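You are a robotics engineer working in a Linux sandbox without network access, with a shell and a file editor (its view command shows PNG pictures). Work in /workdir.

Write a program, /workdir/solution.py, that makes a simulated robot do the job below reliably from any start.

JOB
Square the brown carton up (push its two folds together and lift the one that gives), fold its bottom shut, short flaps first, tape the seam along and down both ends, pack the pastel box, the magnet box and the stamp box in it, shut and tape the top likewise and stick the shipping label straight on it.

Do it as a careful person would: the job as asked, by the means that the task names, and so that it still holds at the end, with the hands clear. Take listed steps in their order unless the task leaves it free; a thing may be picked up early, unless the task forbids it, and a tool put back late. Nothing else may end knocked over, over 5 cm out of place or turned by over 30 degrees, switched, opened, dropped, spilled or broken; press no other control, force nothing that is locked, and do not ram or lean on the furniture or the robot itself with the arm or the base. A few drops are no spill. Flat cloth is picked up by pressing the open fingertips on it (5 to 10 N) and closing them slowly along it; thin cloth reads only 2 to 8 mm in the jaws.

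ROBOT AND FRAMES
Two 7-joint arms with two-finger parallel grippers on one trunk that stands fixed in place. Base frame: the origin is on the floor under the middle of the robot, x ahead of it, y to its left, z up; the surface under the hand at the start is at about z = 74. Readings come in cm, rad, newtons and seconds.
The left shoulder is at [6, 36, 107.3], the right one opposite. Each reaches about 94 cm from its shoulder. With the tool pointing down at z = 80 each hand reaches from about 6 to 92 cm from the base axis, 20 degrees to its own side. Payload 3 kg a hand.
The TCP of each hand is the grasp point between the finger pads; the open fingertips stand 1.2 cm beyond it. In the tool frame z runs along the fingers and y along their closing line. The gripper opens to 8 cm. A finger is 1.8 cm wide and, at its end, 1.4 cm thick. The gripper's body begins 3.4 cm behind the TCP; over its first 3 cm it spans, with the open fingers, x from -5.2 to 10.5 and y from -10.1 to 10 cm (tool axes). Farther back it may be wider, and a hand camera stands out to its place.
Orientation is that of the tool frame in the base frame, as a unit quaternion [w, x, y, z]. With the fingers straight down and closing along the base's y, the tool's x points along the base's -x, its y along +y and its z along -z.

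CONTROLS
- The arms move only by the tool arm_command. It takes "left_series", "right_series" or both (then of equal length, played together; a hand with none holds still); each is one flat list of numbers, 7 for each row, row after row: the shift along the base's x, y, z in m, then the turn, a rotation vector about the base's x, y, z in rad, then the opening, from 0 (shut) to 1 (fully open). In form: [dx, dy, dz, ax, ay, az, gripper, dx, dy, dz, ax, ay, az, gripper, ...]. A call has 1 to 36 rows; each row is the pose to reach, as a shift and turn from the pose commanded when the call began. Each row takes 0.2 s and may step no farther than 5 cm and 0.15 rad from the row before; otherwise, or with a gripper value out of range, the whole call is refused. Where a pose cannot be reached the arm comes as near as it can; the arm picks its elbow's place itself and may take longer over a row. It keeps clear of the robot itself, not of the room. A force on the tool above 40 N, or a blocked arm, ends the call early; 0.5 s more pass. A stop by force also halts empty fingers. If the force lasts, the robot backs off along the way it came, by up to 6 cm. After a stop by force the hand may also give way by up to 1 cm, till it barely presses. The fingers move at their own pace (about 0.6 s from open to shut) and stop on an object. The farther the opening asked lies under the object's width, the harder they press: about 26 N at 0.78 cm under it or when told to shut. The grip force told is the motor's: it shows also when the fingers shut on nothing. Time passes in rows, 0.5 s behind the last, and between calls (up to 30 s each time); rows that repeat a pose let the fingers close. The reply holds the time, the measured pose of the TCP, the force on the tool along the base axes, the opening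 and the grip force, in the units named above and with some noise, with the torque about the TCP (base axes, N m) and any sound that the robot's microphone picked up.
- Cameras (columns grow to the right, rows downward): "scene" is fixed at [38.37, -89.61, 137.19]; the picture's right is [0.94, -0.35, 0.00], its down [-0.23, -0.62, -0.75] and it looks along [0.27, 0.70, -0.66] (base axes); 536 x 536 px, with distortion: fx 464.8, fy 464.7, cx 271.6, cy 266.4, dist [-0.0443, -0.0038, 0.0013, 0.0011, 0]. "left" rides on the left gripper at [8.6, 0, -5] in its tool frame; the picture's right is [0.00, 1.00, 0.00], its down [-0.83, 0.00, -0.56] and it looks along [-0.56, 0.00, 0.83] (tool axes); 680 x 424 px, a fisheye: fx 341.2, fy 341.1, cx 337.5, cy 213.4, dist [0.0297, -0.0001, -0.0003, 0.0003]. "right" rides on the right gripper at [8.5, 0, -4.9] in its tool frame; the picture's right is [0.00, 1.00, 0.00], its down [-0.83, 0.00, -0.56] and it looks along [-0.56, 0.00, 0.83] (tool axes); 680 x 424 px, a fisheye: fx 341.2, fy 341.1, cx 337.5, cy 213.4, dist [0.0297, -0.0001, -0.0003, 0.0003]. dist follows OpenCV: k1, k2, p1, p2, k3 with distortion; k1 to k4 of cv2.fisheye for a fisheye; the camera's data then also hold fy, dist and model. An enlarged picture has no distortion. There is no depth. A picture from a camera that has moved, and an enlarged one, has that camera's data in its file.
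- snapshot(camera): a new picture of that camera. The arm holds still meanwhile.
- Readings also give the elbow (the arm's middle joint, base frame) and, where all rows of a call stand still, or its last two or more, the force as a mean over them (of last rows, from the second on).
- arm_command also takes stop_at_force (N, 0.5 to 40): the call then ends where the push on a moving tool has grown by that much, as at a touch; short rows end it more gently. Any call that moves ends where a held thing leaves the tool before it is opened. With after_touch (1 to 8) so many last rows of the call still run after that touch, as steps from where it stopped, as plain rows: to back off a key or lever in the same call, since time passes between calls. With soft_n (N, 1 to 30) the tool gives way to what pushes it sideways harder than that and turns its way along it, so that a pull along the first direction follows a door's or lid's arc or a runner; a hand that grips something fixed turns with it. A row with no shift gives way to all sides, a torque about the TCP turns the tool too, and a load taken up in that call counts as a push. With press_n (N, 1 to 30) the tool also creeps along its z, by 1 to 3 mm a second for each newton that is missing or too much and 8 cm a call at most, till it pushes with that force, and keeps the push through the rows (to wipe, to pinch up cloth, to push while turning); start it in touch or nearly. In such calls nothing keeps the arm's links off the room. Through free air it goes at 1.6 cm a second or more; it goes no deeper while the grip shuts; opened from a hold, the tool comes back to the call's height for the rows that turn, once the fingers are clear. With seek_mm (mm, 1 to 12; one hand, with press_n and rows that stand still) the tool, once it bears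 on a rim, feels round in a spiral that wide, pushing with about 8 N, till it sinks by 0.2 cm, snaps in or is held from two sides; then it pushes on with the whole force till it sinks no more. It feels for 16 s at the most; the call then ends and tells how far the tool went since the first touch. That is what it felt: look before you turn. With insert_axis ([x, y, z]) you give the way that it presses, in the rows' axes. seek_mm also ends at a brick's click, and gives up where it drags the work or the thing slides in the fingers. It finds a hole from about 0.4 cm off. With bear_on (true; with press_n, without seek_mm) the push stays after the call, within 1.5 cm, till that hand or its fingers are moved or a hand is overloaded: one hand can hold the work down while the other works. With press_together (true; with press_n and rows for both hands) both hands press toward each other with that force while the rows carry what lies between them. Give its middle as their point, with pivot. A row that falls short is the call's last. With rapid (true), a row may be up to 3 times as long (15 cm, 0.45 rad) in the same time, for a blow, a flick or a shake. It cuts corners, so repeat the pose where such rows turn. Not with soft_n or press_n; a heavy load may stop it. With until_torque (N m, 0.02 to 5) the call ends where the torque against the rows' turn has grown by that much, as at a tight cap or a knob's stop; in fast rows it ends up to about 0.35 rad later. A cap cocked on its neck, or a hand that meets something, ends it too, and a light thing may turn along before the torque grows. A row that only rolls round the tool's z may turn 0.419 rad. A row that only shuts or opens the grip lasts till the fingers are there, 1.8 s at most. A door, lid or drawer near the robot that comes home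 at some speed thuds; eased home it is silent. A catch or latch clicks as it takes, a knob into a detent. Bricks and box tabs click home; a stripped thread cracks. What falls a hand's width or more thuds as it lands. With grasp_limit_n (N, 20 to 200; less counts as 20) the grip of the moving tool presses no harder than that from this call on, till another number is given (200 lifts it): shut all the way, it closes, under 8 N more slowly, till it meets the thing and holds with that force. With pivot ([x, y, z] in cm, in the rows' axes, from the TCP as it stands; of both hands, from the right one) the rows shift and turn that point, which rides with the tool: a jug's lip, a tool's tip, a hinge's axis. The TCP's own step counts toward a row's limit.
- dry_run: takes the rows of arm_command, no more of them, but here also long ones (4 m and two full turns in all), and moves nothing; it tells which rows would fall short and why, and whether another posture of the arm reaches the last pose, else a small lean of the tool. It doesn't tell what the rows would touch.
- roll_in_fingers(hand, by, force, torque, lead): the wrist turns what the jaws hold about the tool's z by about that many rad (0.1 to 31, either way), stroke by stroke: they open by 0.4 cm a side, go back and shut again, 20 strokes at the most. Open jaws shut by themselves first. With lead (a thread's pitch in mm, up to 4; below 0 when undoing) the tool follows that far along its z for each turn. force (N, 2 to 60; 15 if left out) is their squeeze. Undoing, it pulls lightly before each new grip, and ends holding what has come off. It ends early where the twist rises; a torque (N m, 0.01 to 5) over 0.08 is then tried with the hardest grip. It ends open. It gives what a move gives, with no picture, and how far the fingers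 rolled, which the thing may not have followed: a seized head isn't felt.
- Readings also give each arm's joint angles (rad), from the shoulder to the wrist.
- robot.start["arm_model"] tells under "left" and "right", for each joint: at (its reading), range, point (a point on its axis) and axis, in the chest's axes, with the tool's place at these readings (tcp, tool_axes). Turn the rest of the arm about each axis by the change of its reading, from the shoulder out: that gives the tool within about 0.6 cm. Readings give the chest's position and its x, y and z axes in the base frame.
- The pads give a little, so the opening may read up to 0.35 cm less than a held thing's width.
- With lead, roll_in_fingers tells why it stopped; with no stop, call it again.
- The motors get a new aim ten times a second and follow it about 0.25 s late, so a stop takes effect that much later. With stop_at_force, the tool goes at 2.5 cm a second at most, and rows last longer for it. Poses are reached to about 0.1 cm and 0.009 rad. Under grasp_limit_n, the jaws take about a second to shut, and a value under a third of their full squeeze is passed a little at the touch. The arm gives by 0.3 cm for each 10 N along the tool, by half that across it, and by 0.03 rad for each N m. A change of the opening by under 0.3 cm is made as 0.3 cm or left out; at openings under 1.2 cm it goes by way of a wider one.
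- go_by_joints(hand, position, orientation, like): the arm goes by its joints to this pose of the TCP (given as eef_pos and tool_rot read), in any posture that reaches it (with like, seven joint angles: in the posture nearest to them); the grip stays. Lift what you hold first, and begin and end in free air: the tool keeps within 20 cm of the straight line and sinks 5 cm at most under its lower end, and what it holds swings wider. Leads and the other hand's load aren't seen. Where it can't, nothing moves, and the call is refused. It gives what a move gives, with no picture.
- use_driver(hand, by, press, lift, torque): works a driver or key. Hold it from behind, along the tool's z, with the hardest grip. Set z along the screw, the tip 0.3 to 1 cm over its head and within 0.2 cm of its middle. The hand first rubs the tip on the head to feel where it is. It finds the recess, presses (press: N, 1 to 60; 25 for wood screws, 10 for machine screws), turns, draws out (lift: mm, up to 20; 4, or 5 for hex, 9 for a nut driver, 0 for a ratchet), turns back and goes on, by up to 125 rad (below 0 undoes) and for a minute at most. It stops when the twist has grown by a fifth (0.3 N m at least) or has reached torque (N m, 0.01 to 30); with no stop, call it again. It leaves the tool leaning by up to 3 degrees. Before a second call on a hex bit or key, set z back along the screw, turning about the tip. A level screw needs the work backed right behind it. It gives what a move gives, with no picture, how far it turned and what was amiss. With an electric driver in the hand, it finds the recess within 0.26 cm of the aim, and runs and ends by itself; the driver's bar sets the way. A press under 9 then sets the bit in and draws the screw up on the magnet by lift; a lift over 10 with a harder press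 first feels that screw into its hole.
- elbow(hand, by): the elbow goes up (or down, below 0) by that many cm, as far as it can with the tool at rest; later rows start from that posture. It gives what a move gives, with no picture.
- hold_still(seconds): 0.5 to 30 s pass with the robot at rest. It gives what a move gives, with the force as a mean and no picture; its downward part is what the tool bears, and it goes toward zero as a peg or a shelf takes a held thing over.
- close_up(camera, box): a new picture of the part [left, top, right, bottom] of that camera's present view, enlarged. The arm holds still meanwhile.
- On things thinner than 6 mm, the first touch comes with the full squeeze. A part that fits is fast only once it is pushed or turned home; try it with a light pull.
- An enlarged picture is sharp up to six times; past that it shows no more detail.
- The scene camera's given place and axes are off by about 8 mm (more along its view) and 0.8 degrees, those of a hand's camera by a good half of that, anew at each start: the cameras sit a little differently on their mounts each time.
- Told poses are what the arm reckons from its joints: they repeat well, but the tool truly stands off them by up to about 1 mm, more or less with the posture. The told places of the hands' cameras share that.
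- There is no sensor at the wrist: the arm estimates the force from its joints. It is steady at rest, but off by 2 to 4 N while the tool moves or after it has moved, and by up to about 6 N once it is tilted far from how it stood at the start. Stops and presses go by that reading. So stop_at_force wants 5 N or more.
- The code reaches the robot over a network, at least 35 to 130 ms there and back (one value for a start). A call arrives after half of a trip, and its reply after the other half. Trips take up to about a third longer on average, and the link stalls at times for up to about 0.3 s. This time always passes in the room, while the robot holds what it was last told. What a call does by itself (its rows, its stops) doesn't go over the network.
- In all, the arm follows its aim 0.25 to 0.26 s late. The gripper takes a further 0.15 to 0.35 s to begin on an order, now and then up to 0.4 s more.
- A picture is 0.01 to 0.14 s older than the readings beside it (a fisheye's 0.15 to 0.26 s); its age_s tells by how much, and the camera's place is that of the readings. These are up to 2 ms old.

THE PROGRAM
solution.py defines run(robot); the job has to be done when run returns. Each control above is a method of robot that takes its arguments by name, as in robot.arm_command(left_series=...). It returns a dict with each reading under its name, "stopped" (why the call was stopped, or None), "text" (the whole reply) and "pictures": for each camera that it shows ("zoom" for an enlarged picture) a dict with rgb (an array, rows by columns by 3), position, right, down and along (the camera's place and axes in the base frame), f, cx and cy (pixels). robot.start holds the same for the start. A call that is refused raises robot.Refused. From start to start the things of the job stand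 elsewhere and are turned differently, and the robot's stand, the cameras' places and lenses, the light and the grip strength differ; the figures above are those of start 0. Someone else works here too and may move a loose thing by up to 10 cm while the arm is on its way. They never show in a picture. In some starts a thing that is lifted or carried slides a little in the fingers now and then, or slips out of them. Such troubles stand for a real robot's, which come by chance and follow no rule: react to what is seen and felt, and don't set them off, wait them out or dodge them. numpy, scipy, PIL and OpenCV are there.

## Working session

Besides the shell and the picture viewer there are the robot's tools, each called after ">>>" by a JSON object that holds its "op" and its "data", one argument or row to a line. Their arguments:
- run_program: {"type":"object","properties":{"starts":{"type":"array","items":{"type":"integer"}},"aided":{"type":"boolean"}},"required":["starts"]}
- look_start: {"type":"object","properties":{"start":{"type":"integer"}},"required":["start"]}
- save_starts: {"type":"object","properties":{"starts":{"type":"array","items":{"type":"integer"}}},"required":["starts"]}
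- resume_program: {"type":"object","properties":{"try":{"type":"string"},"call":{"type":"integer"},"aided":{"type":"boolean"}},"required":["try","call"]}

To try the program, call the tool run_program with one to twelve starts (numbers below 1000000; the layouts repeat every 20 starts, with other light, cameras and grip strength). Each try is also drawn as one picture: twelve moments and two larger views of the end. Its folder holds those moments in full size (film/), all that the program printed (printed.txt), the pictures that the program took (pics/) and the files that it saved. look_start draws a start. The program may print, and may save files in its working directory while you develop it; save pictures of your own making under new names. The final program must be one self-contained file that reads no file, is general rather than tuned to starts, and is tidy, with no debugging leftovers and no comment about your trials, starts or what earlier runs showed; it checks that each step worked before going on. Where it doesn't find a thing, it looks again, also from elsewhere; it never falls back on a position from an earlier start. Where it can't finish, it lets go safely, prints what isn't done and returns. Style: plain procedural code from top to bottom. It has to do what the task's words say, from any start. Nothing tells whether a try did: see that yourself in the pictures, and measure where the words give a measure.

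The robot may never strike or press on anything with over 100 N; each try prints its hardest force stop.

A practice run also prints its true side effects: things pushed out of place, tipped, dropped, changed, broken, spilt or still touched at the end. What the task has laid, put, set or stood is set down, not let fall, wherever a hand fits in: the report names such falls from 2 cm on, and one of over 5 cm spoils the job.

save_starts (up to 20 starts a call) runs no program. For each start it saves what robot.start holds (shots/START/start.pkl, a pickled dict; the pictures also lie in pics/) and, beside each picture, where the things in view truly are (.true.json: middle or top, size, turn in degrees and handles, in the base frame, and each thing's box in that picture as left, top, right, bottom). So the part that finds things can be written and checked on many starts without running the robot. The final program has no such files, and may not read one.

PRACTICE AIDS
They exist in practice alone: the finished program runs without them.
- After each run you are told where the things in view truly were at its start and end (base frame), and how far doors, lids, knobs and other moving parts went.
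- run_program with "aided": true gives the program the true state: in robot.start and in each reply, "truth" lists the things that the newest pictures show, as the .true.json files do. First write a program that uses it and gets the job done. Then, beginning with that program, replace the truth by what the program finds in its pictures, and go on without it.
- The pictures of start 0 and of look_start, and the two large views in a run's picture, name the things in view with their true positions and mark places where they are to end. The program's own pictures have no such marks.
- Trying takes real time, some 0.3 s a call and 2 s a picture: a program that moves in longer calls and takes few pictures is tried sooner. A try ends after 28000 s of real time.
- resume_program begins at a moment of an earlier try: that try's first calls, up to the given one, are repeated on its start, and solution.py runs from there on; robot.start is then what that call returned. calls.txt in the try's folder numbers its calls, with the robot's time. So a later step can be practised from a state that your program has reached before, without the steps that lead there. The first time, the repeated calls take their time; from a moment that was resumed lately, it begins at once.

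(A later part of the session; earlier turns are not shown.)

View /workdir/pics/m.png

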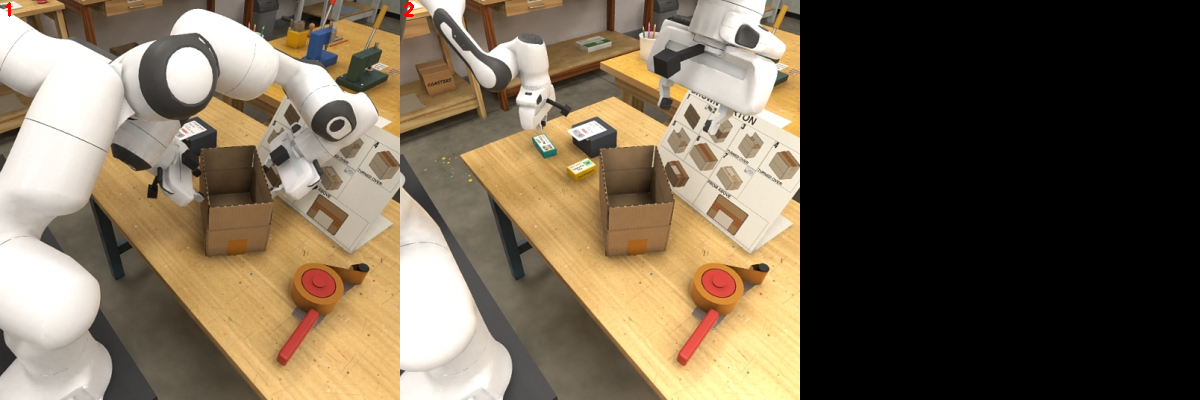

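```bash
cd /workdir; ls; wc -l src/*.py; cat dev/b.sh; ls dev; ls runs | tail -5
```

```text
__pycache__
dev
pics
runs
shots
solution.py
src
start0
  272 src/a_base.py
  243 src/b_see.py
  147 src/c_find.py
   77 src/d_clear.py
  292 src/e_ways.py
  501 src/f_steps.py
 1532 total
#!/bin/bash
# usage: b.sh 'python body of run(robot)' [extra file]
cd /workdir; cat src/[a-y]_*.py dev/z_dev.py $2 > solution.py; printf 'def run(robot):\n    global VERBOSE, QUIET, ECHO\n    %s\n' "$1" >> solution.py; python3 -m py_compile solution.py && python3 -m pyflakes solution.py 2>/dev/null | head
b.sh
cal.pkl
e1.py
e10.py
e11.py
e12.py
e13.py
e14.py
e15.py
e16.py
e17.py
e18.py
e19.py
e2.py
e20.py
e21.py
e22.py
e23.py
e24.py
e25.py
e26.py
e27.py
e28.py
e29.py
e3.py
e30.py
e31.py
e32.py
e33.py
e34.py
e35.py
e4.py
e5.py
e6.py
e7.py
e8.py
e9.py
h.py
k1.py
k2.py
k3.py
k4.py
k5.py
k6.py
kin.py
lay.py
lay2.py
layouts.pkl
lg.sh
lib.py
mk.sh
mont.py
ov.py
p1.py
s1.py
sites.pkl
sm.py
steps.py
t1.py
t2.py
t3.py
util.py
v1.py
v2.py
v3.py
v4.py
v5.py
v6.py
v7.py
v8.py
v9.py
x.py
z_dev.py
061_start12
061_start2
061_start3
062_start2
063_start3
```

```bash
cd /workdir; cat src/a_base.py
```

```text
"""Squares a flat carton up, tapes its bottom, packs three boxes, tapes its top and labels it.

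Lengths are in cm and angles in degrees. A pose is (position, rotation matrix); a way point is
(position, rotation, opening), where None keeps the value before.
"""
import cv2
import numpy as np
from scipy.optimize import least_squares
from scipy.spatial.transform import Rotation

HANDS = ('left', 'right')
SIDES = (('left', 1), ('right', -1))
X, Y, Z = np.eye(3)
TABLE = 74.0
TIP = 1.2                   # fingertips beyond the TCP
S = {}                      # the robot, its last readings and commands, and what has been seen


class Failed(Exception):
    """A step that could not be done."""


def need(ok, trouble):
    if not ok:
        raise Failed(trouble)


# ---------------------------------------------------------------- geometry

def V(*values):
    return np.array(values, float)


def sin(deg):
    return np.sin(np.radians(deg))


def cos(deg):
    return np.cos(np.radians(deg))


def unit(v):
    return v / np.linalg.norm(v, axis=-1, keepdims=True)


def turn_by(vector):
    return Rotation.from_rotvec(vector).as_matrix()


def rot(axis, deg):
    return turn_by(axis * np.radians(deg))


def rotvec(R):
    return Rotation.from_matrix(R).as_rotvec()


def frame(z, x):
    z = unit(z)
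    x = unit(x - z * (x @ z))
    return np.column_stack([x, np.cross(z, x), z])


def down(yaw):
    """Fingers straight down; at yaw 0 they close along y and the camera is on the robot's side."""
    return rot(Z, yaw) @ frame(-Z, -X)


def azimuth(v):
    return float(np.degrees(np.arctan2(v[1], v[0])))


def wrap(deg, period=360):
    return (deg + period / 2) % period - period / 2


def site(x, y, yaw):
    """A frame that lies on the table."""
    return V(x, y, TABLE), rot(Z, yaw)


def plan_of(B):
    return V(B[0][0], B[0][1], azimuth(B[1][:, 0]))


def to_base(B, points):
    return B[0] + np.asarray(points, float) @ B[1].T


def to_frame(B, points):
    return (np.asarray(points, float) - B[0]) @ B[1]


def tips_at(B, point, R, opening=None):
    """The way point that puts the fingertips at a point; point and R are given in the frame B."""
    return to_base(B, point - R[:, 2] * TIP), B[1] @ R, opening


def raised(way, by):
    return (way[0] + Z * by,) + tuple(way[1:])


# ---------------------------------------------------------------- arm model

SHOULDER = V(6, 36, 107.3)
JOINT_LOW = V(-2.86, -1.73, -2.86, 0.1, -2.86, -0.58, -3.65)
JOINT_HIGH = V(2.86, 1.73, 2.86, 3.04, 2.86, 3.12, 2.08)
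MIRROR = V(1, -1, 1)


def postures(p, R):
    """Every posture of the left arm that reaches a pose, sampled over the last joint.

    Returns the joint angles and the places of elbow and wrist, counted from the shoulder.
    """
    q7 = np.linspace(JOINT_LOW[6], JOINT_HIGH[6], 200)
    c, s = np.cos(q7)[:, None], np.sin(q7)[:, None]
    x6, y6 = c * R[:, 0] + s * R[:, 1], c * R[:, 1] - s * R[:, 0]
    wrist = p + 8.8 * x6 - 20.7 * R[:, 2] - SHOULDER
    upper, fore = np.hypot(8.25, 31.6), np.hypot(8.25, 38.4)
    with np.errstate(invalid='ignore'):
        bend = np.arccos(((wrist ** 2).sum(1) - upper ** 2 - fore ** 2) / (2 * upper * fore))
        q4 = bend + np.arctan2(8.25, 31.6) + np.arctan2(8.25, 38.4)
        c4, s4 = np.cos(q4)[:, None], np.sin(q4)[:, None]
        across, along = 8.25 * c4 - 31.6 * s4 - 8.25, 8.25 * s4 + 31.6 * c4 + 38.4
        wx, wz = (wrist * x6).sum(1), wrist @ R[:, 2]
        spread = np.arccos(along[:, 0] / np.hypot(wx, wz))
    found = []
    for k in (1, -1):
        t = np.arctan2(wx, wz) + k * spread
        z4 = np.sin(t)[:, None] * x6 + np.cos(t)[:, None] * R[:, 2]
        x4 = (wrist - along * z4) / across
        y4 = np.cross(z4, x4)
        x3, z3 = c4 * x4 + s4 * z4, c4 * z4 - s4 * x4
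        q5 = np.arctan2((y6 * x4).sum(1), (y6 * y4).sum(1))
        for m in (1, -1):
            q = [np.arctan2(-m * z3[:, 1], m * z3[:, 0]), m * np.arccos(np.clip(z3[:, 2], -1, 1)),
                 np.arctan2(-m * y4[:, 2], -m * x3[:, 2]), q4, q5, (1 - t) % (2 * np.pi) - 1, q7]
            found.append(np.column_stack(q + [8.25 * x3 + 31.6 * z3, wrist]))
    found = np.vstack(found)
    found = found[np.all((found[:, :7] > JOINT_LOW) & (found[:, :7] < JOINT_HIGH), 1)]
    return found[:, :7], found[:, 7:10], found[:, 10:]


def posture(hand, p, R):
    """The easiest posture for a pose: (strain, joint angles, elbow, wrist). Under 1 is comfortable."""
    m = MIRROR if hand == 'right' else np.ones(3)
    q, elbow, wrist = postures(p * m, R * np.outer(m, m))
    if not len(q):
        return 20 + abs(np.linalg.norm(p * m - 20.7 * R[:, 2] * m - SHOULDER) - 50), None, None, None
    n = unit(wrist)
    out, up = unit(elbow - n * (elbow * n).sum(1)[:, None]), unit(Z - n * n[:, 2:])
    swing = np.arccos(np.clip((out * up).sum(1), -1, 1))
    room = np.minimum(q - JOINT_LOW, JOINT_HIGH - q).min(1)
    strain = (swing ** 2 + 0.11 * q[:, 4] ** 2 + 0.1 * q[:, 2] ** 2
              + (np.maximum(0, 0.3 - room) / 0.2) ** 2 + (np.maximum(0, 0.9 - q[:, 3]) / 0.2) ** 2)
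    i = np.argmin(strain)
    return float(strain[i]), q[i], (SHOULDER + elbow[i]) * m, (SHOULDER + wrist[i]) * m


# ---------------------------------------------------------------- moving

def note(reply):
    S['read'].update(reply)
    return reply


def pos(hand):
    return V(*S['read'][hand + '_eef_pos'])


def ori(hand):
    return Rotation.from_quat(np.roll(S['read'][hand + '_tool_rot'], -1)).as_matrix()


def force(hand):
    return V(*S['read'][hand + '_contact_force'])


def width(hand):
    return S['read'][hand + '_gripper_width']


def aim(hand):
    """The pose last commanded."""
    return S['aim'][hand]


def settle_aim(hand, p, R, reply):
    """Books the commanded pose, which is the measured one after a stop; tells whether the hand got there."""
    off, twist = np.linalg.norm(pos(hand) - p), np.linalg.norm(rotvec(ori(hand) @ R.T))
    short = hand + ' hand out of reach' in reply['text'] and (off > 0.2 + 0.04 * np.linalg.norm(force(hand)) or twist > 0.03)
    S['aim'][hand] = (pos(hand), ori(hand)) if reply['stopped'] or short else (p, R)
    return not reply['stopped'] and not (short and (off > 1.0 or twist > 0.1))


def rows_through(ways, step, turn):
    """Cuts the way points of one or both hands into rows, the same number for each hand."""
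    rows = {h: [] for h in ways}
    last = {h: aim(h) + (S['opening'][h],) for h in ways}
    for points in zip(*ways.values()):
        goal = {h: [old if new is None else new for old, new in zip(last[h], tuple(w) + (None, None))]
                for h, w in zip(ways, points)}
        shift = {h: goal[h][0] - last[h][0] for h in ways}
        swing = {h: rotvec(goal[h][1] @ last[h][1].T) for h in ways}
        n = max(max(np.linalg.norm(shift[h]) / step, np.linalg.norm(swing[h]) / np.radians(turn)) for h in ways)
        n = max(1, int(np.ceil(n - 1e-6)))
        for h in ways:
            rows[h] += [(last[h][0] + shift[h] * k / n, turn_by(swing[h] * k / n) @ last[h][1], goal[h][2])
                        for k in range(1, n + 1)]
        last = goal
    return rows


def move(ways, step=4.0, turn=8.0, **options):
    """Leads the hands through their way points; tells whether they got to the end."""
    rows = rows_through(ways, step, turn)
    S['heard'] = ''
    for i in range(0, len(next(iter(rows.values()))), 36):
        series = {}
        for h in rows:
            p0, R0 = aim(h)
            series[h + '_series'] = [float(v) for p, R, opening in rows[h][i:i + 36]
                                     for v in (*(p - p0) / 100, *rotvec(R @ R0.T), np.clip(opening / 8, 0, 1))]
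        reply = note(S['robot'].arm_command(**series, **options))
        S['heard'] += ' '.join(line for line in reply['text'].split('\n') if line.startswith('heard'))
        arrived = True
        for h in rows:
            p, R, S['opening'][h] = rows[h][i:i + 36][-1]
            arrived &= settle_aim(h, p, R, reply)
        if not arrived:
            return False
    return True


def go(hand, *points, **options):
    return move({hand: points}, **options)


def shift(hand, by, **options):
    return go(hand, (aim(hand)[0] + by,), **options)


def grip(hand, opening):
    go(hand, (None, None, opening))


def fly(hand, way):
    """Goes through free air to a way point and arrives in the easiest posture."""
    p, R = way[:2]
    q = posture(hand, p, R)[1]
    need(q is not None, 'the %s hand cannot reach %s' % (hand, np.round(p)))
    if np.abs(q - S['read'][hand + '_joint angles']).max() > 0.7:
        try:
            reply = note(S['robot'].go_by_joints(hand=hand, position=p.tolist(), like=q.tolist(),
                                                 orientation=np.roll(Rotation.from_matrix(R).as_quat(), 1).tolist()))
            need(settle_aim(hand, p, R, reply), 'the %s arm met something on its way' % hand)
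        except S['robot'].Refused:
            pass
    need(go(hand, way), 'the %s hand did not get to %s' % (hand, np.round(p)))


def wait(seconds):
    note(S['robot'].hold_still(seconds=seconds))


def begin(robot):
    S.clear()
    S.update(robot=robot, read=dict(robot.start), mount={h: np.zeros(6) for h in HANDS},
             cast={h: np.zeros(2) for h in HANDS})
    S['aim'] = {h: (pos(h), ori(h)) for h in HANDS}
    S['opening'] = {h: min(8.0, width(h)) for h in HANDS}
```

```bash
cd /workdir; cat src/b_see.py src/c_find.py
```

```text
# ---------------------------------------------------------------- cameras

BOX_FACES = np.array([[[s * (k == 0) + a * (k == 1) + b * (k == 2), s * (k == 1) + a * (k == 2) + b * (k == 0),
                        s * (k == 2) + a * (k == 0) + b * (k == 1)] for a, b in ((-1, -1), (1, -1), (1, 1), (-1, 1))]
                      for k in range(3) for s in (-1, 1)], float)


def block(low, high):
    """The six faces of a block between two corners."""
    low, high = V(*low), V(*high)
    return (low + high) / 2 + BOX_FACES * (high - low) / 2


def drum(x, y, radius, low, high):
    """The side and top faces of an upright cylinder."""
    a = np.arange(17) * 22.5
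    rim = [np.column_stack([x + radius * cos(a), y + radius * sin(a), np.full(17, z)]) for z in (low, high)]
    i = np.arange(16)
    return np.vstack([np.stack([rim[0][i], rim[0][i + 1], rim[1][i + 1], rim[1][i]], 1),
                      rim[1][np.column_stack([i, i + 1, 14 - i, 15 - i])[:7]]])


def snap(hand):
    """A picture from a hand's camera, with the hand's pose at that moment."""
    wait(0.5)
    picture = dict(note(S['robot'].snapshot(camera=hand))['pictures'][hand])
    picture.update(hand=hand, tool=ori(hand), tcp=pos(hand), opening=width(hand))
    return picture


def camera_of(picture, mount=None):
    """The camera's place and axes, corrected for how it truly sits on its mount."""
    mount = S['mount'][picture['hand']] if mount is None else mount
    axes = np.column_stack([picture['right'], picture['down'], picture['along']])
    return picture['position'] + picture['tool'] @ mount[:3], axes @ turn_by(np.radians(mount[3:]))


def project(picture, points, camera=None):
    eye, axes = camera or camera_of(picture)
    d = (points - eye) @ axes
    r = np.hypot(d[..., 0], d[..., 1]) + 1e-9
    t = np.minimum(np.arctan2(r, d[..., 2]), 1.6)
    k1, k2, k3, k4 = picture['dist']
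    scale = t * (1 + t * t * (k1 + t * t * (k2 + t * t * (k3 + t * t * k4)))) / r
    return V(picture['cx'], picture['cy']) + V(picture['f'], picture['fy']) * d[..., :2] * scale[..., None]


def sample(picture, image, points):
    """The values of an image of the picture's size at a grid of points in the room."""
    uv = project(picture, points).astype(np.float32)
    return cv2.remap(image, uv[..., 0], uv[..., 1], cv2.INTER_LINEAR)


def silhouette(picture, faces, camera=None):
    t = np.linspace(0, 1, 6, endpoint=False)[:, None]
    rings = faces[:, :, None] * (1 - t) + np.roll(faces, -1, 1)[:, :, None] * t
    mask = np.zeros(picture['rgb'].shape[:2], np.uint8)
    for ring in project(picture, rings.reshape(len(faces), -1, 3), camera):
        cv2.fillPoly(mask, [np.round(ring * 16).astype(np.int32)], 1, shift=4)
    return mask


def free_view(picture):
    """1 where the hand's own fingers and the lens's rim do not hide the room."""
    if 'free' not in picture:
        w = picture['opening'] / 2
        parts = [block((-1.3, s * (w - 0.3), -1.5), (1.3, s * (w + 2.0), 1.6)) for s in (1, -1)]
        parts += [block((-1.5, s * (w - 0.3), -3.8), (1.5, s * (w + 3.2), -1.0)) for s in (1, -1)]
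        parts += [block((-2.3, -10.5, -4.4), (2.3, 10.5, -3.2))]
        hidden = silhouette(picture, to_base((picture['tcp'], picture['tool']), np.vstack(parts)))
        rows, cols = np.indices(hidden.shape)
        hidden[np.hypot(cols - picture['cx'], rows - picture['cy']) > 1.1 * picture['f']] = 1
        picture['free'] = (1 - hidden).astype(np.float32)
    return picture['free']


def colours(picture):
    """Log ratios red/green and green/blue without the camera's colour cast, and the green level."""
    rgb = cv2.GaussianBlur(picture['rgb'].astype(np.float32), (0, 0), 0.9) + 4
    cast = S['cast'][picture['hand']].astype(np.float32)
    return np.log(rgb[..., 0] / rgb[..., 1]) - cast[0], np.log(rgb[..., 1] / rgb[..., 2]) - cast[1], rgb[..., 1]


def evidence(picture, kind):
    """For each pixel, from -1 to 1, how much it looks like a kind of surface."""
    rg, gb, level = colours(picture)
    brown = rg - 0.55 * gb

    def all_of(*tests):
        return np.clip(np.min(tests, 0), -1, 1)

    def any_of(*tests):
        return np.max(tests, 0)

    def wood():
        return all_of((-0.042 - brown) / 0.02, (gb - 0.25) / 0.08, (0.75 - gb) / 0.1, (rg + 0.05) / 0.04)

    def cardboard():
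        return all_of((brown + 0.042) / 0.02, (gb - 0.2) / 0.08, (0.25 - brown) / 0.08)

    def tape():
        return all_of((gb - 0.65) / 0.15, (rg - 0.3) / 0.08, (0.8 - rg) / 0.1)

    def white(share):
        lit = np.percentile(level[::4, ::4], 80)
        return all_of((0.22 - np.abs(gb)) / 0.08, (0.2 - np.abs(rg)) / 0.08, (level / lit - share) / 0.1)

    kinds = {'wood': wood, 'tape': tape, 'cardboard': cardboard,
             'carton': lambda: any_of(cardboard(), tape()),
             'red': lambda: all_of((brown - 0.25) / 0.15, (rg - 0.35) / 0.1, (0.45 - np.abs(gb)) / 0.1),
             'thing': lambda: -any_of(all_of((gb - 0.22) / 0.1, (0.8 - gb) / 0.12, (rg + 0.03) / 0.08), cardboard()),
             'card': lambda: white(0.62),
             'label': lambda: white(0.72),
             'dark': lambda: all_of((0.1 - gb) / 0.1, (0.1 - rg) / 0.1, (rg + 0.35) / 0.1, (125 - level) / 20),
             'teal': lambda: all_of((-0.25 - rg) / 0.12, (0.3 - np.abs(gb)) / 0.1),
             'yellow': lambda: all_of((-0.2 - brown) / 0.06, (gb - 0.54) / 0.1, (0.27 - np.abs(rg)) / 0.05),
             'purple': lambda: all_of((-0.15 - gb) / 0.12, (rg - 0.08) / 0.08)}
    return (kinds[kind]() * free_view(picture)).astype(np.float32)


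def table_grid(step, z=TABLE):
    x, y = np.meshgrid(np.arange(15, 100, step), np.arange(-90, 45, step), indexing='ij')
    return np.stack([x, y, np.full_like(x, z)], -1)


def plan_map(pictures, kind, z, step=0.5):
    """How much of a kind of surface shows on a level plane, from 0 to 1, and that plane's grid."""
    grid = table_grid(step, z)
    seen = sum(sample(p, free_view(p), grid) for p in pictures)
    return sum(sample(p, np.maximum(evidence(p, kind), 0), grid) for p in pictures) / (seen + 0.5), grid


def learn_cast(pictures):
    """Sets each camera's colour cast from the wood of the table."""
    grid = table_grid(1.0)[20:60, 20:100]
    for hand in HANDS:
        S['cast'][hand] = np.zeros(2)
        rg, gb, red, free = np.hstack([[sample(p, im, grid).ravel() for im in
                                        colours(p)[:2] + (p['rgb'][..., 0].astype(np.float32), free_view(p))]
                                       for p in pictures if p['hand'] == hand])
        warm = (free > 0.99) & (red < 250) & (gb > 0.2) & (gb < 0.7) & (rg > 0.05) & (rg < 0.35)
        need(warm.sum() > 200, 'the table is not in view')
        brown = rg - 0.55 * gb
        wood = warm & (brown < np.percentile(brown[warm], 15) + 0.035)
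        S['cast'][hand] = V(np.median(rg[wood]) - 0.18, np.median(gb[wood]) - 0.45)


def grain_matches(pictures, step, reach):
    """Pairs of places at which two pictures show the same patch of the table's grain."""
    grid, half, maps = table_grid(step), int(2.2 / step), []
    for p in pictures:
        grey = np.log(sample(p, p['rgb'][..., 1:].astype(np.float32).mean(2), grid) + 10)
        near = np.linalg.norm(grid - p['position'], axis=-1) < 1.55 * (p['position'][2] - TABLE)
        wood = cv2.blur(sample(p, evidence(p, 'wood'), grid), (7, 7)) > 0.2
        usable = cv2.erode((wood & near).astype(np.uint8), np.ones((2 * half + 9,) * 2, np.uint8))
        maps.append((cv2.GaussianBlur(grey, (0, 0), 0.9) - cv2.GaussianBlur(grey, (0, 0), 5), usable))
    far, pairs = half + int(reach / step), []
    for i, j in zip(*np.triu_indices(len(pictures), 1)):
        for r, c in np.argwhere((maps[i][1] & maps[j][1])[far:-far:half, far:-far:half]) * half + far:
            fit = cv2.matchTemplate(maps[j][0][r - far:r + far + 1, c - far:c + far + 1],
                                    maps[i][0][r - half:r + half + 1, c - half:c + half + 1], cv2.TM_CCOEFF_NORMED)
            a, b = np.unravel_index(np.argmax(fit), fit.shape)
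            if fit[a, b] < 0.55 or not (0 < a < len(fit) - 1 and 0 < b < len(fit) - 1):
                continue
            n = fit[a - 1:a + 2, b - 1:b + 2].astype(float)
            mixed = (n[0, 0] + n[2, 2] - n[0, 2] - n[2, 0]) / 4
            bend = -np.array([[n[0, 1] + n[2, 1] - 2 * n[1, 1], mixed], [mixed, n[1, 0] + n[1, 2] - 2 * n[1, 1]]])
            if np.linalg.eigvalsh(bend)[0] > 0.008:
                peak = V(a, b) + np.linalg.solve(bend, V(n[2, 1] - n[0, 1], n[1, 2] - n[1, 0]) / 2) - (far - half)
                weight = np.linalg.cholesky(bend / (1.05 - n[1, 1])).T / step
                pairs.append((i, j, grid[r, c], grid[r, c] + V(*peak, 0) * step, weight))
    return pairs


def calibrate(pictures):
    """Finds how both cameras sit on their mounts, so that all pictures agree on the table's grain."""
    for reach in (2.5, 0.7):
        pairs = grain_matches(pictures, 0.13, reach)
        need(len(pairs) > 40, 'too little of the table is in view to check the cameras')
        first, second, here, there, weight = (np.array(column) for column in zip(*pairs))
        eyes, axes = (np.array(column) for column in zip(*[camera_of(p) for p in pictures]))
        rays = [(k, np.einsum('ni,nij->nj', q - eyes[k], axes[k])) for k, q in ((first, here), (second, there))]

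        def misfit(mounts):
            cameras = [camera_of(p, mounts.reshape(2, 6)[HANDS.index(p['hand'])]) for p in pictures]
            eye, ax = (np.array(column) for column in zip(*cameras))
            spots = []
            for k, ray in rays:
                d = np.einsum('nij,nj->ni', ax[k], ray)
                spots.append(eye[k, :2] + d[:, :2] * (TABLE - eye[k, 2:]) / d[:, 2:])
            return np.r_[np.einsum('nij,nj->ni', weight, spots[0] - spots[1]).ravel() * 3, mounts]

        mounts = least_squares(misfit, np.r_[S['mount']['left'], S['mount']['right']], loss='soft_l1').x
        mounts = least_squares(misfit, mounts, loss='cauchy').x
        S['mount'] = dict(zip(HANDS, mounts.reshape(2, 6)))


def climb(score, start, steps, rounds):
    """Pattern search for the highest score, with steps that are halved from round to round."""
    best, top = V(*start), score(V(*start))
    for size in 0.5 ** np.arange(rounds):
        moves = [k * size * step for step in np.diag(steps) if step.any() for k in (1, -1)]
        for _ in range(12):
            before = top
            for step in moves:
                value = score(best + step)
                if value > top:
                    best, top = best + step, value
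            if top == before:
                break
    return best, top


def fit_shape(views, shape, starts, steps, rounds=6):
    """Fits (x, y, yaw, further sizes) of a shape to views, which are (picture, evidence) pairs.

    Returns the fit and how well its silhouette is filled, from -1 to 1; evidence of 0 does not count.
    """
    cameras = [camera_of(picture) for picture, _ in views]

    def masks(q):
        faces = to_base(site(*q[:3]), shape(*q[3:]))
        return [silhouette(picture, faces, camera) for (picture, _), camera in zip(views, cameras)]

    def score(q):
        return sum(cv2.mean(seen, mask)[0] * cv2.countNonZero(mask) for (_, seen), mask in zip(views, masks(q)))

    starts = sorted(starts, key=lambda q: -score(V(*q)))[:3]
    best = max((climb(score, q, V(*steps), 2) for q in starts), key=lambda found: found[1])[0]
    best, top = climb(score, best, V(*steps) / 2, rounds - 1)
    area = sum(float((np.abs(seen) * mask).sum()) for (_, seen), mask in zip(views, masks(best)))
    return best, top / max(area, 300.0)


def views_of(pictures, kind):
    return [(p, evidence(p, kind)) for p in pictures]


def strongest(seen, grid, blur):
    """Where a plan map is strongest after blurring over so many cells."""
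    return grid.reshape(-1, 3)[np.argmax(cv2.GaussianBlur(seen, (0, 0), blur))]


# ---------------------------------------------------------------- finding things

BOXES = {'pastel box': ('teal', (11.0, 4.8, 2.6)), 'magnet box': ('yellow', (8.2, 5.0, 3.2)),
         'stamp box': ('purple', (6.6, 4.6, 3.6))}
FLAT = V(12.65, 18.55)      # half sizes of the flat carton: bottom to top flaps, fold to fold
HALF = V(11.36, 7.85)       # half sizes of the standing carton
FLAP = 7.5
BOTTOM_UP, TOP_UP = 17.88, 10.5     # the carton's height with the uppermost flaps shut
UPRIGHT, SPLAYED, SHUT = V(0, 0, 0, 0), V(-70, -70, -17, -17), V(90, 90, 90, 90)
LABEL = V(5.7, 3.8)         # half sizes of the label
LABEL_HEIGHT = 7.5
CARD_LEAN = 31


def slab(half, low, high):
    return block((-half[0], -half[1], low), (half[0], half[1], high))


def find_table(pictures):
    """The table top's near, right and left edge."""
    seen, grid = plan_map(pictures, 'wood', TABLE)
    solid = cv2.morphologyEx((seen > 0.4).astype(np.uint8), cv2.MORPH_OPEN, np.ones((5, 5), np.uint8))
    _, parts, stats, _ = cv2.connectedComponentsWithStats(solid)
    top = grid[parts == 1 + np.argmax(stats[1:, cv2.CC_STAT_AREA])]
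    near = np.percentile(top[:, 0], 1)
    return (near, *np.percentile(top[top[:, 0] < near + 25, 1], [0.3, 99.7]))


def on_table(pictures, kind, height):
    """The plan map of a kind of surface at a height over the table, without what lies beside the table."""
    seen, grid = plan_map(pictures, kind, TABLE + height)
    near, right, left = S['table']
    return seen * ((grid[..., 0] > near - 3) & (grid[..., 1] > right) & (grid[..., 1] < left)), grid


def find_card(pictures):
    """The middle of the instruction card's foot."""
    face = V((0, -21, 0), (0, 21, 0), (10 * sin(CARD_LEAN), 21, 10 * cos(CARD_LEAN)),
             (10 * sin(CARD_LEAN), -21, 10 * cos(CARD_LEAN)))
    starts = [(x, y, 0) for x in np.arange(S['table'][0] + 30, 96, 4) for y in np.arange(-45, 0, 7)]
    views = [(p, np.minimum(evidence(p, 'thing') * 0.4 + np.maximum(evidence(p, 'card'), 0) * 0.6, 1)) for p in pictures]
    place, fill = fit_shape(views, lambda: face[None], starts, (3, 4, 4), 5)
    return place if fill > 0.3 else None


def lying_shape(angle):
    """The carton on one long wall, its walls opened to this angle."""
    rise = V(0, -15 * cos(angle), 15 * sin(angle) + 0.45)
    ring = V((0, -3.55, 0.15), (0, 18.55, 0.15))
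    ring = np.vstack([ring, ring[::-1] + rise])
    after, end = np.roll(ring, -1, 0), X * FLAT[0]
    return np.stack([ring - end, ring + end, after + end, after - end], 1)


def find_flat(pictures):
    """The flat carton. Its x runs from the bottom to the top flaps; the slots lie toward its +y."""
    x, y, _ = strongest(*on_table(pictures, 'cardboard', 1), 14)
    starts = [(x, y, yaw) for yaw in range(-80, 100, 15)]
    place, fill = fit_shape(views_of(pictures, 'cardboard'), lambda: lying_shape(2), starts, (2, 2, 4))
    if fill < 0.6:
        return None
    along, across = np.meshgrid(np.r_[-11:-6:0.5, 6:11:0.5], np.arange(2.3, 4.7, 0.1))
    depth = []
    for s in (1, -1):
        points = to_base(site(*place), np.stack([along, s * across, np.full_like(along, 1.2)], -1))
        lines = [np.log(sample(p, p['rgb'][..., 1].astype(np.float32), points) + 5).mean(1) for p in pictures
                 if sample(p, free_view(p), points).min() > 0.9]
        depth.append(np.mean([np.median(line) - line.min() for line in lines] or [0]))
    return V(*place[:2], wrap(place[2] + 180 * np.argmax(depth)))


def find_lying(pictures, near):
    """The lying carton near a place: (x, y, yaw, angle of its walls) and how well it fits."""
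    starts = [(*near[:3], angle) for angle in (2, 30, 62)]
    return fit_shape(views_of(pictures, 'cardboard'), lying_shape, starts, (2, 2, 4, 8), 7)


def standing_shape(top, angle, *flaps):
    """The standing carton; the flaps are the long ones at +y and -y and the short ones at +x and -x."""
    wall, end = V(cos(angle), sin(angle), 0) * HALF[1], X * HALF[0]
    sides = ((wall, end, Y, top - 0.2), (-wall, end, -Y, top - 0.2),
             (end, wall, V(sin(angle), -cos(angle), 0), top - 0.6), (-end, wall, V(-sin(angle), cos(angle), 0), top - 0.6))
    faces = [V(wall + end, wall - end, -wall - end, end - wall) + Z * (top - 0.6)]
    for (middle, half, outward, height), flap in zip(sides, flaps):
        hinge, short = middle + Z * height, half - unit(half) * 0.45
        edge = hinge + FLAP * (Z * cos(flap) - outward * sin(flap))
        faces += [V(middle - half, middle + half, hinge + half, hinge - half), V(hinge - short, hinge + short, edge + short, edge - short)]
    return V(*faces)


def find_standing(pictures, near, top, flaps, angle=None):
    """The standing carton near a place: (x, y, yaw, angle of its walls, four flaps) and how well it fits."""
    steps = (1.5, 1.5, 4, 6 * (angle is not None), 10, 10, 10, 10)
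    return fit_shape(views_of(pictures, 'carton'), lambda *q: standing_shape(top, *q), [(*near[:3], angle or 90, *flaps)], steps)


def gun_shape():
    return np.vstack([block((-15.1, -2.8, 1.7), (-2.4, -0.8, 4.4)), drum(3.65, 0.85, 3.6, 5.35, 5.45)])


def find_gun(pictures):
    x, y, _ = strongest(*on_table(pictures, 'red', 5.5), 4)
    starts = [(*(V(x, y, 0) - rot(Z, yaw) @ V(3.7, 0.85, 0))[:2], yaw) for yaw in range(-180, 180, 10)]
    place, fill = fit_shape(views_of(pictures, 'red'), gun_shape, starts, (1, 1, 4))
    return place if fill > 0.5 else None


def find_box(pictures, name, near=None, floor=0.0):
    """A box's (x, y, yaw) and its length, width and height as it lies. Cardboard may hide a part of it."""
    colour, size = BOXES[name]
    x, y = strongest(*on_table(pictures, colour, 2.5), 5)[:2] if near is None else near[:2]
    views, own = [], [evidence(p, colour) for p in pictures]
    for p, coloured in zip(pictures, own):
        others = np.max([evidence(p, c) for c, _ in BOXES.values() if c != colour] + [evidence(p, 'red'), evidence(p, 'dark')], 0)
        seen = np.maximum(evidence(p, 'thing') - np.maximum(others, 0), coloured)
        views.append((p, seen * ((seen > 0) | (evidence(p, 'cardboard') < 0))))
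    starts = [(x + dx, y + dy, yaw) for yaw in range(0, 180, 20) for dx, dy in ((0, 0), (2, 0), (-2, 0), (0, 2), (0, -2))]
    shape = slab(V(*size) / 2, floor, floor + size[2])
    place, fill = fit_shape(views, lambda: shape, starts, (1, 1, 8))
    masks = [silhouette(p, to_base(site(*place), shape)) for p in pictures]
    shown = max((mask * (seen > 0)).sum() / (mask.sum() + 1) for (_, seen), mask in zip(views, masks))
    coloured = max((mask * (seen > 0)).sum() / (mask.sum() + 1) for seen, mask in zip(own, masks))
    return (place, V(*size)) if fill > 0.5 and shown > 0.55 and coloured > 0.04 else None


def find_sheet(pictures, x, y, height):
    """The label lying level near (x, y) at a height over the table, or None."""
    starts = [(x, y, yaw) for yaw in range(0, 180, 15)]
    sheet = slab(LABEL, height, height)[4:5]
    views = [(p, cv2.morphologyEx(evidence(p, 'label'), cv2.MORPH_CLOSE, np.ones((5, 5), np.uint8))) for p in pictures]
    place, fill = fit_shape(views, lambda: sheet, starts, (1.5, 1.5, 6))
    return place if fill > 0.6 else None


def find_label(pictures):
    """The label on its feeder; its x points from the end that stands out into the feeder."""
    dark, grid = on_table(pictures, 'dark', 6)
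    x, y, _ = strongest(cv2.GaussianBlur(dark, (0, 0), 8) * on_table(pictures, 'label', LABEL_HEIGHT)[0], grid, 6)
    place = find_sheet(pictures, x, y, LABEL_HEIGHT)
    if place is None:
        return None
    body = block((-3.3, -6, 0), (8.5, 6, LABEL_HEIGHT))
    views = views_of(pictures, 'dark')
    dark = [sum((e * silhouette(p, to_base(site(*place[:2], place[2] + k), body))).sum() for p, e in views) for k in (0, 180)]
    return V(*place[:2], wrap(place[2] + 180 * np.argmax(dark)))
```

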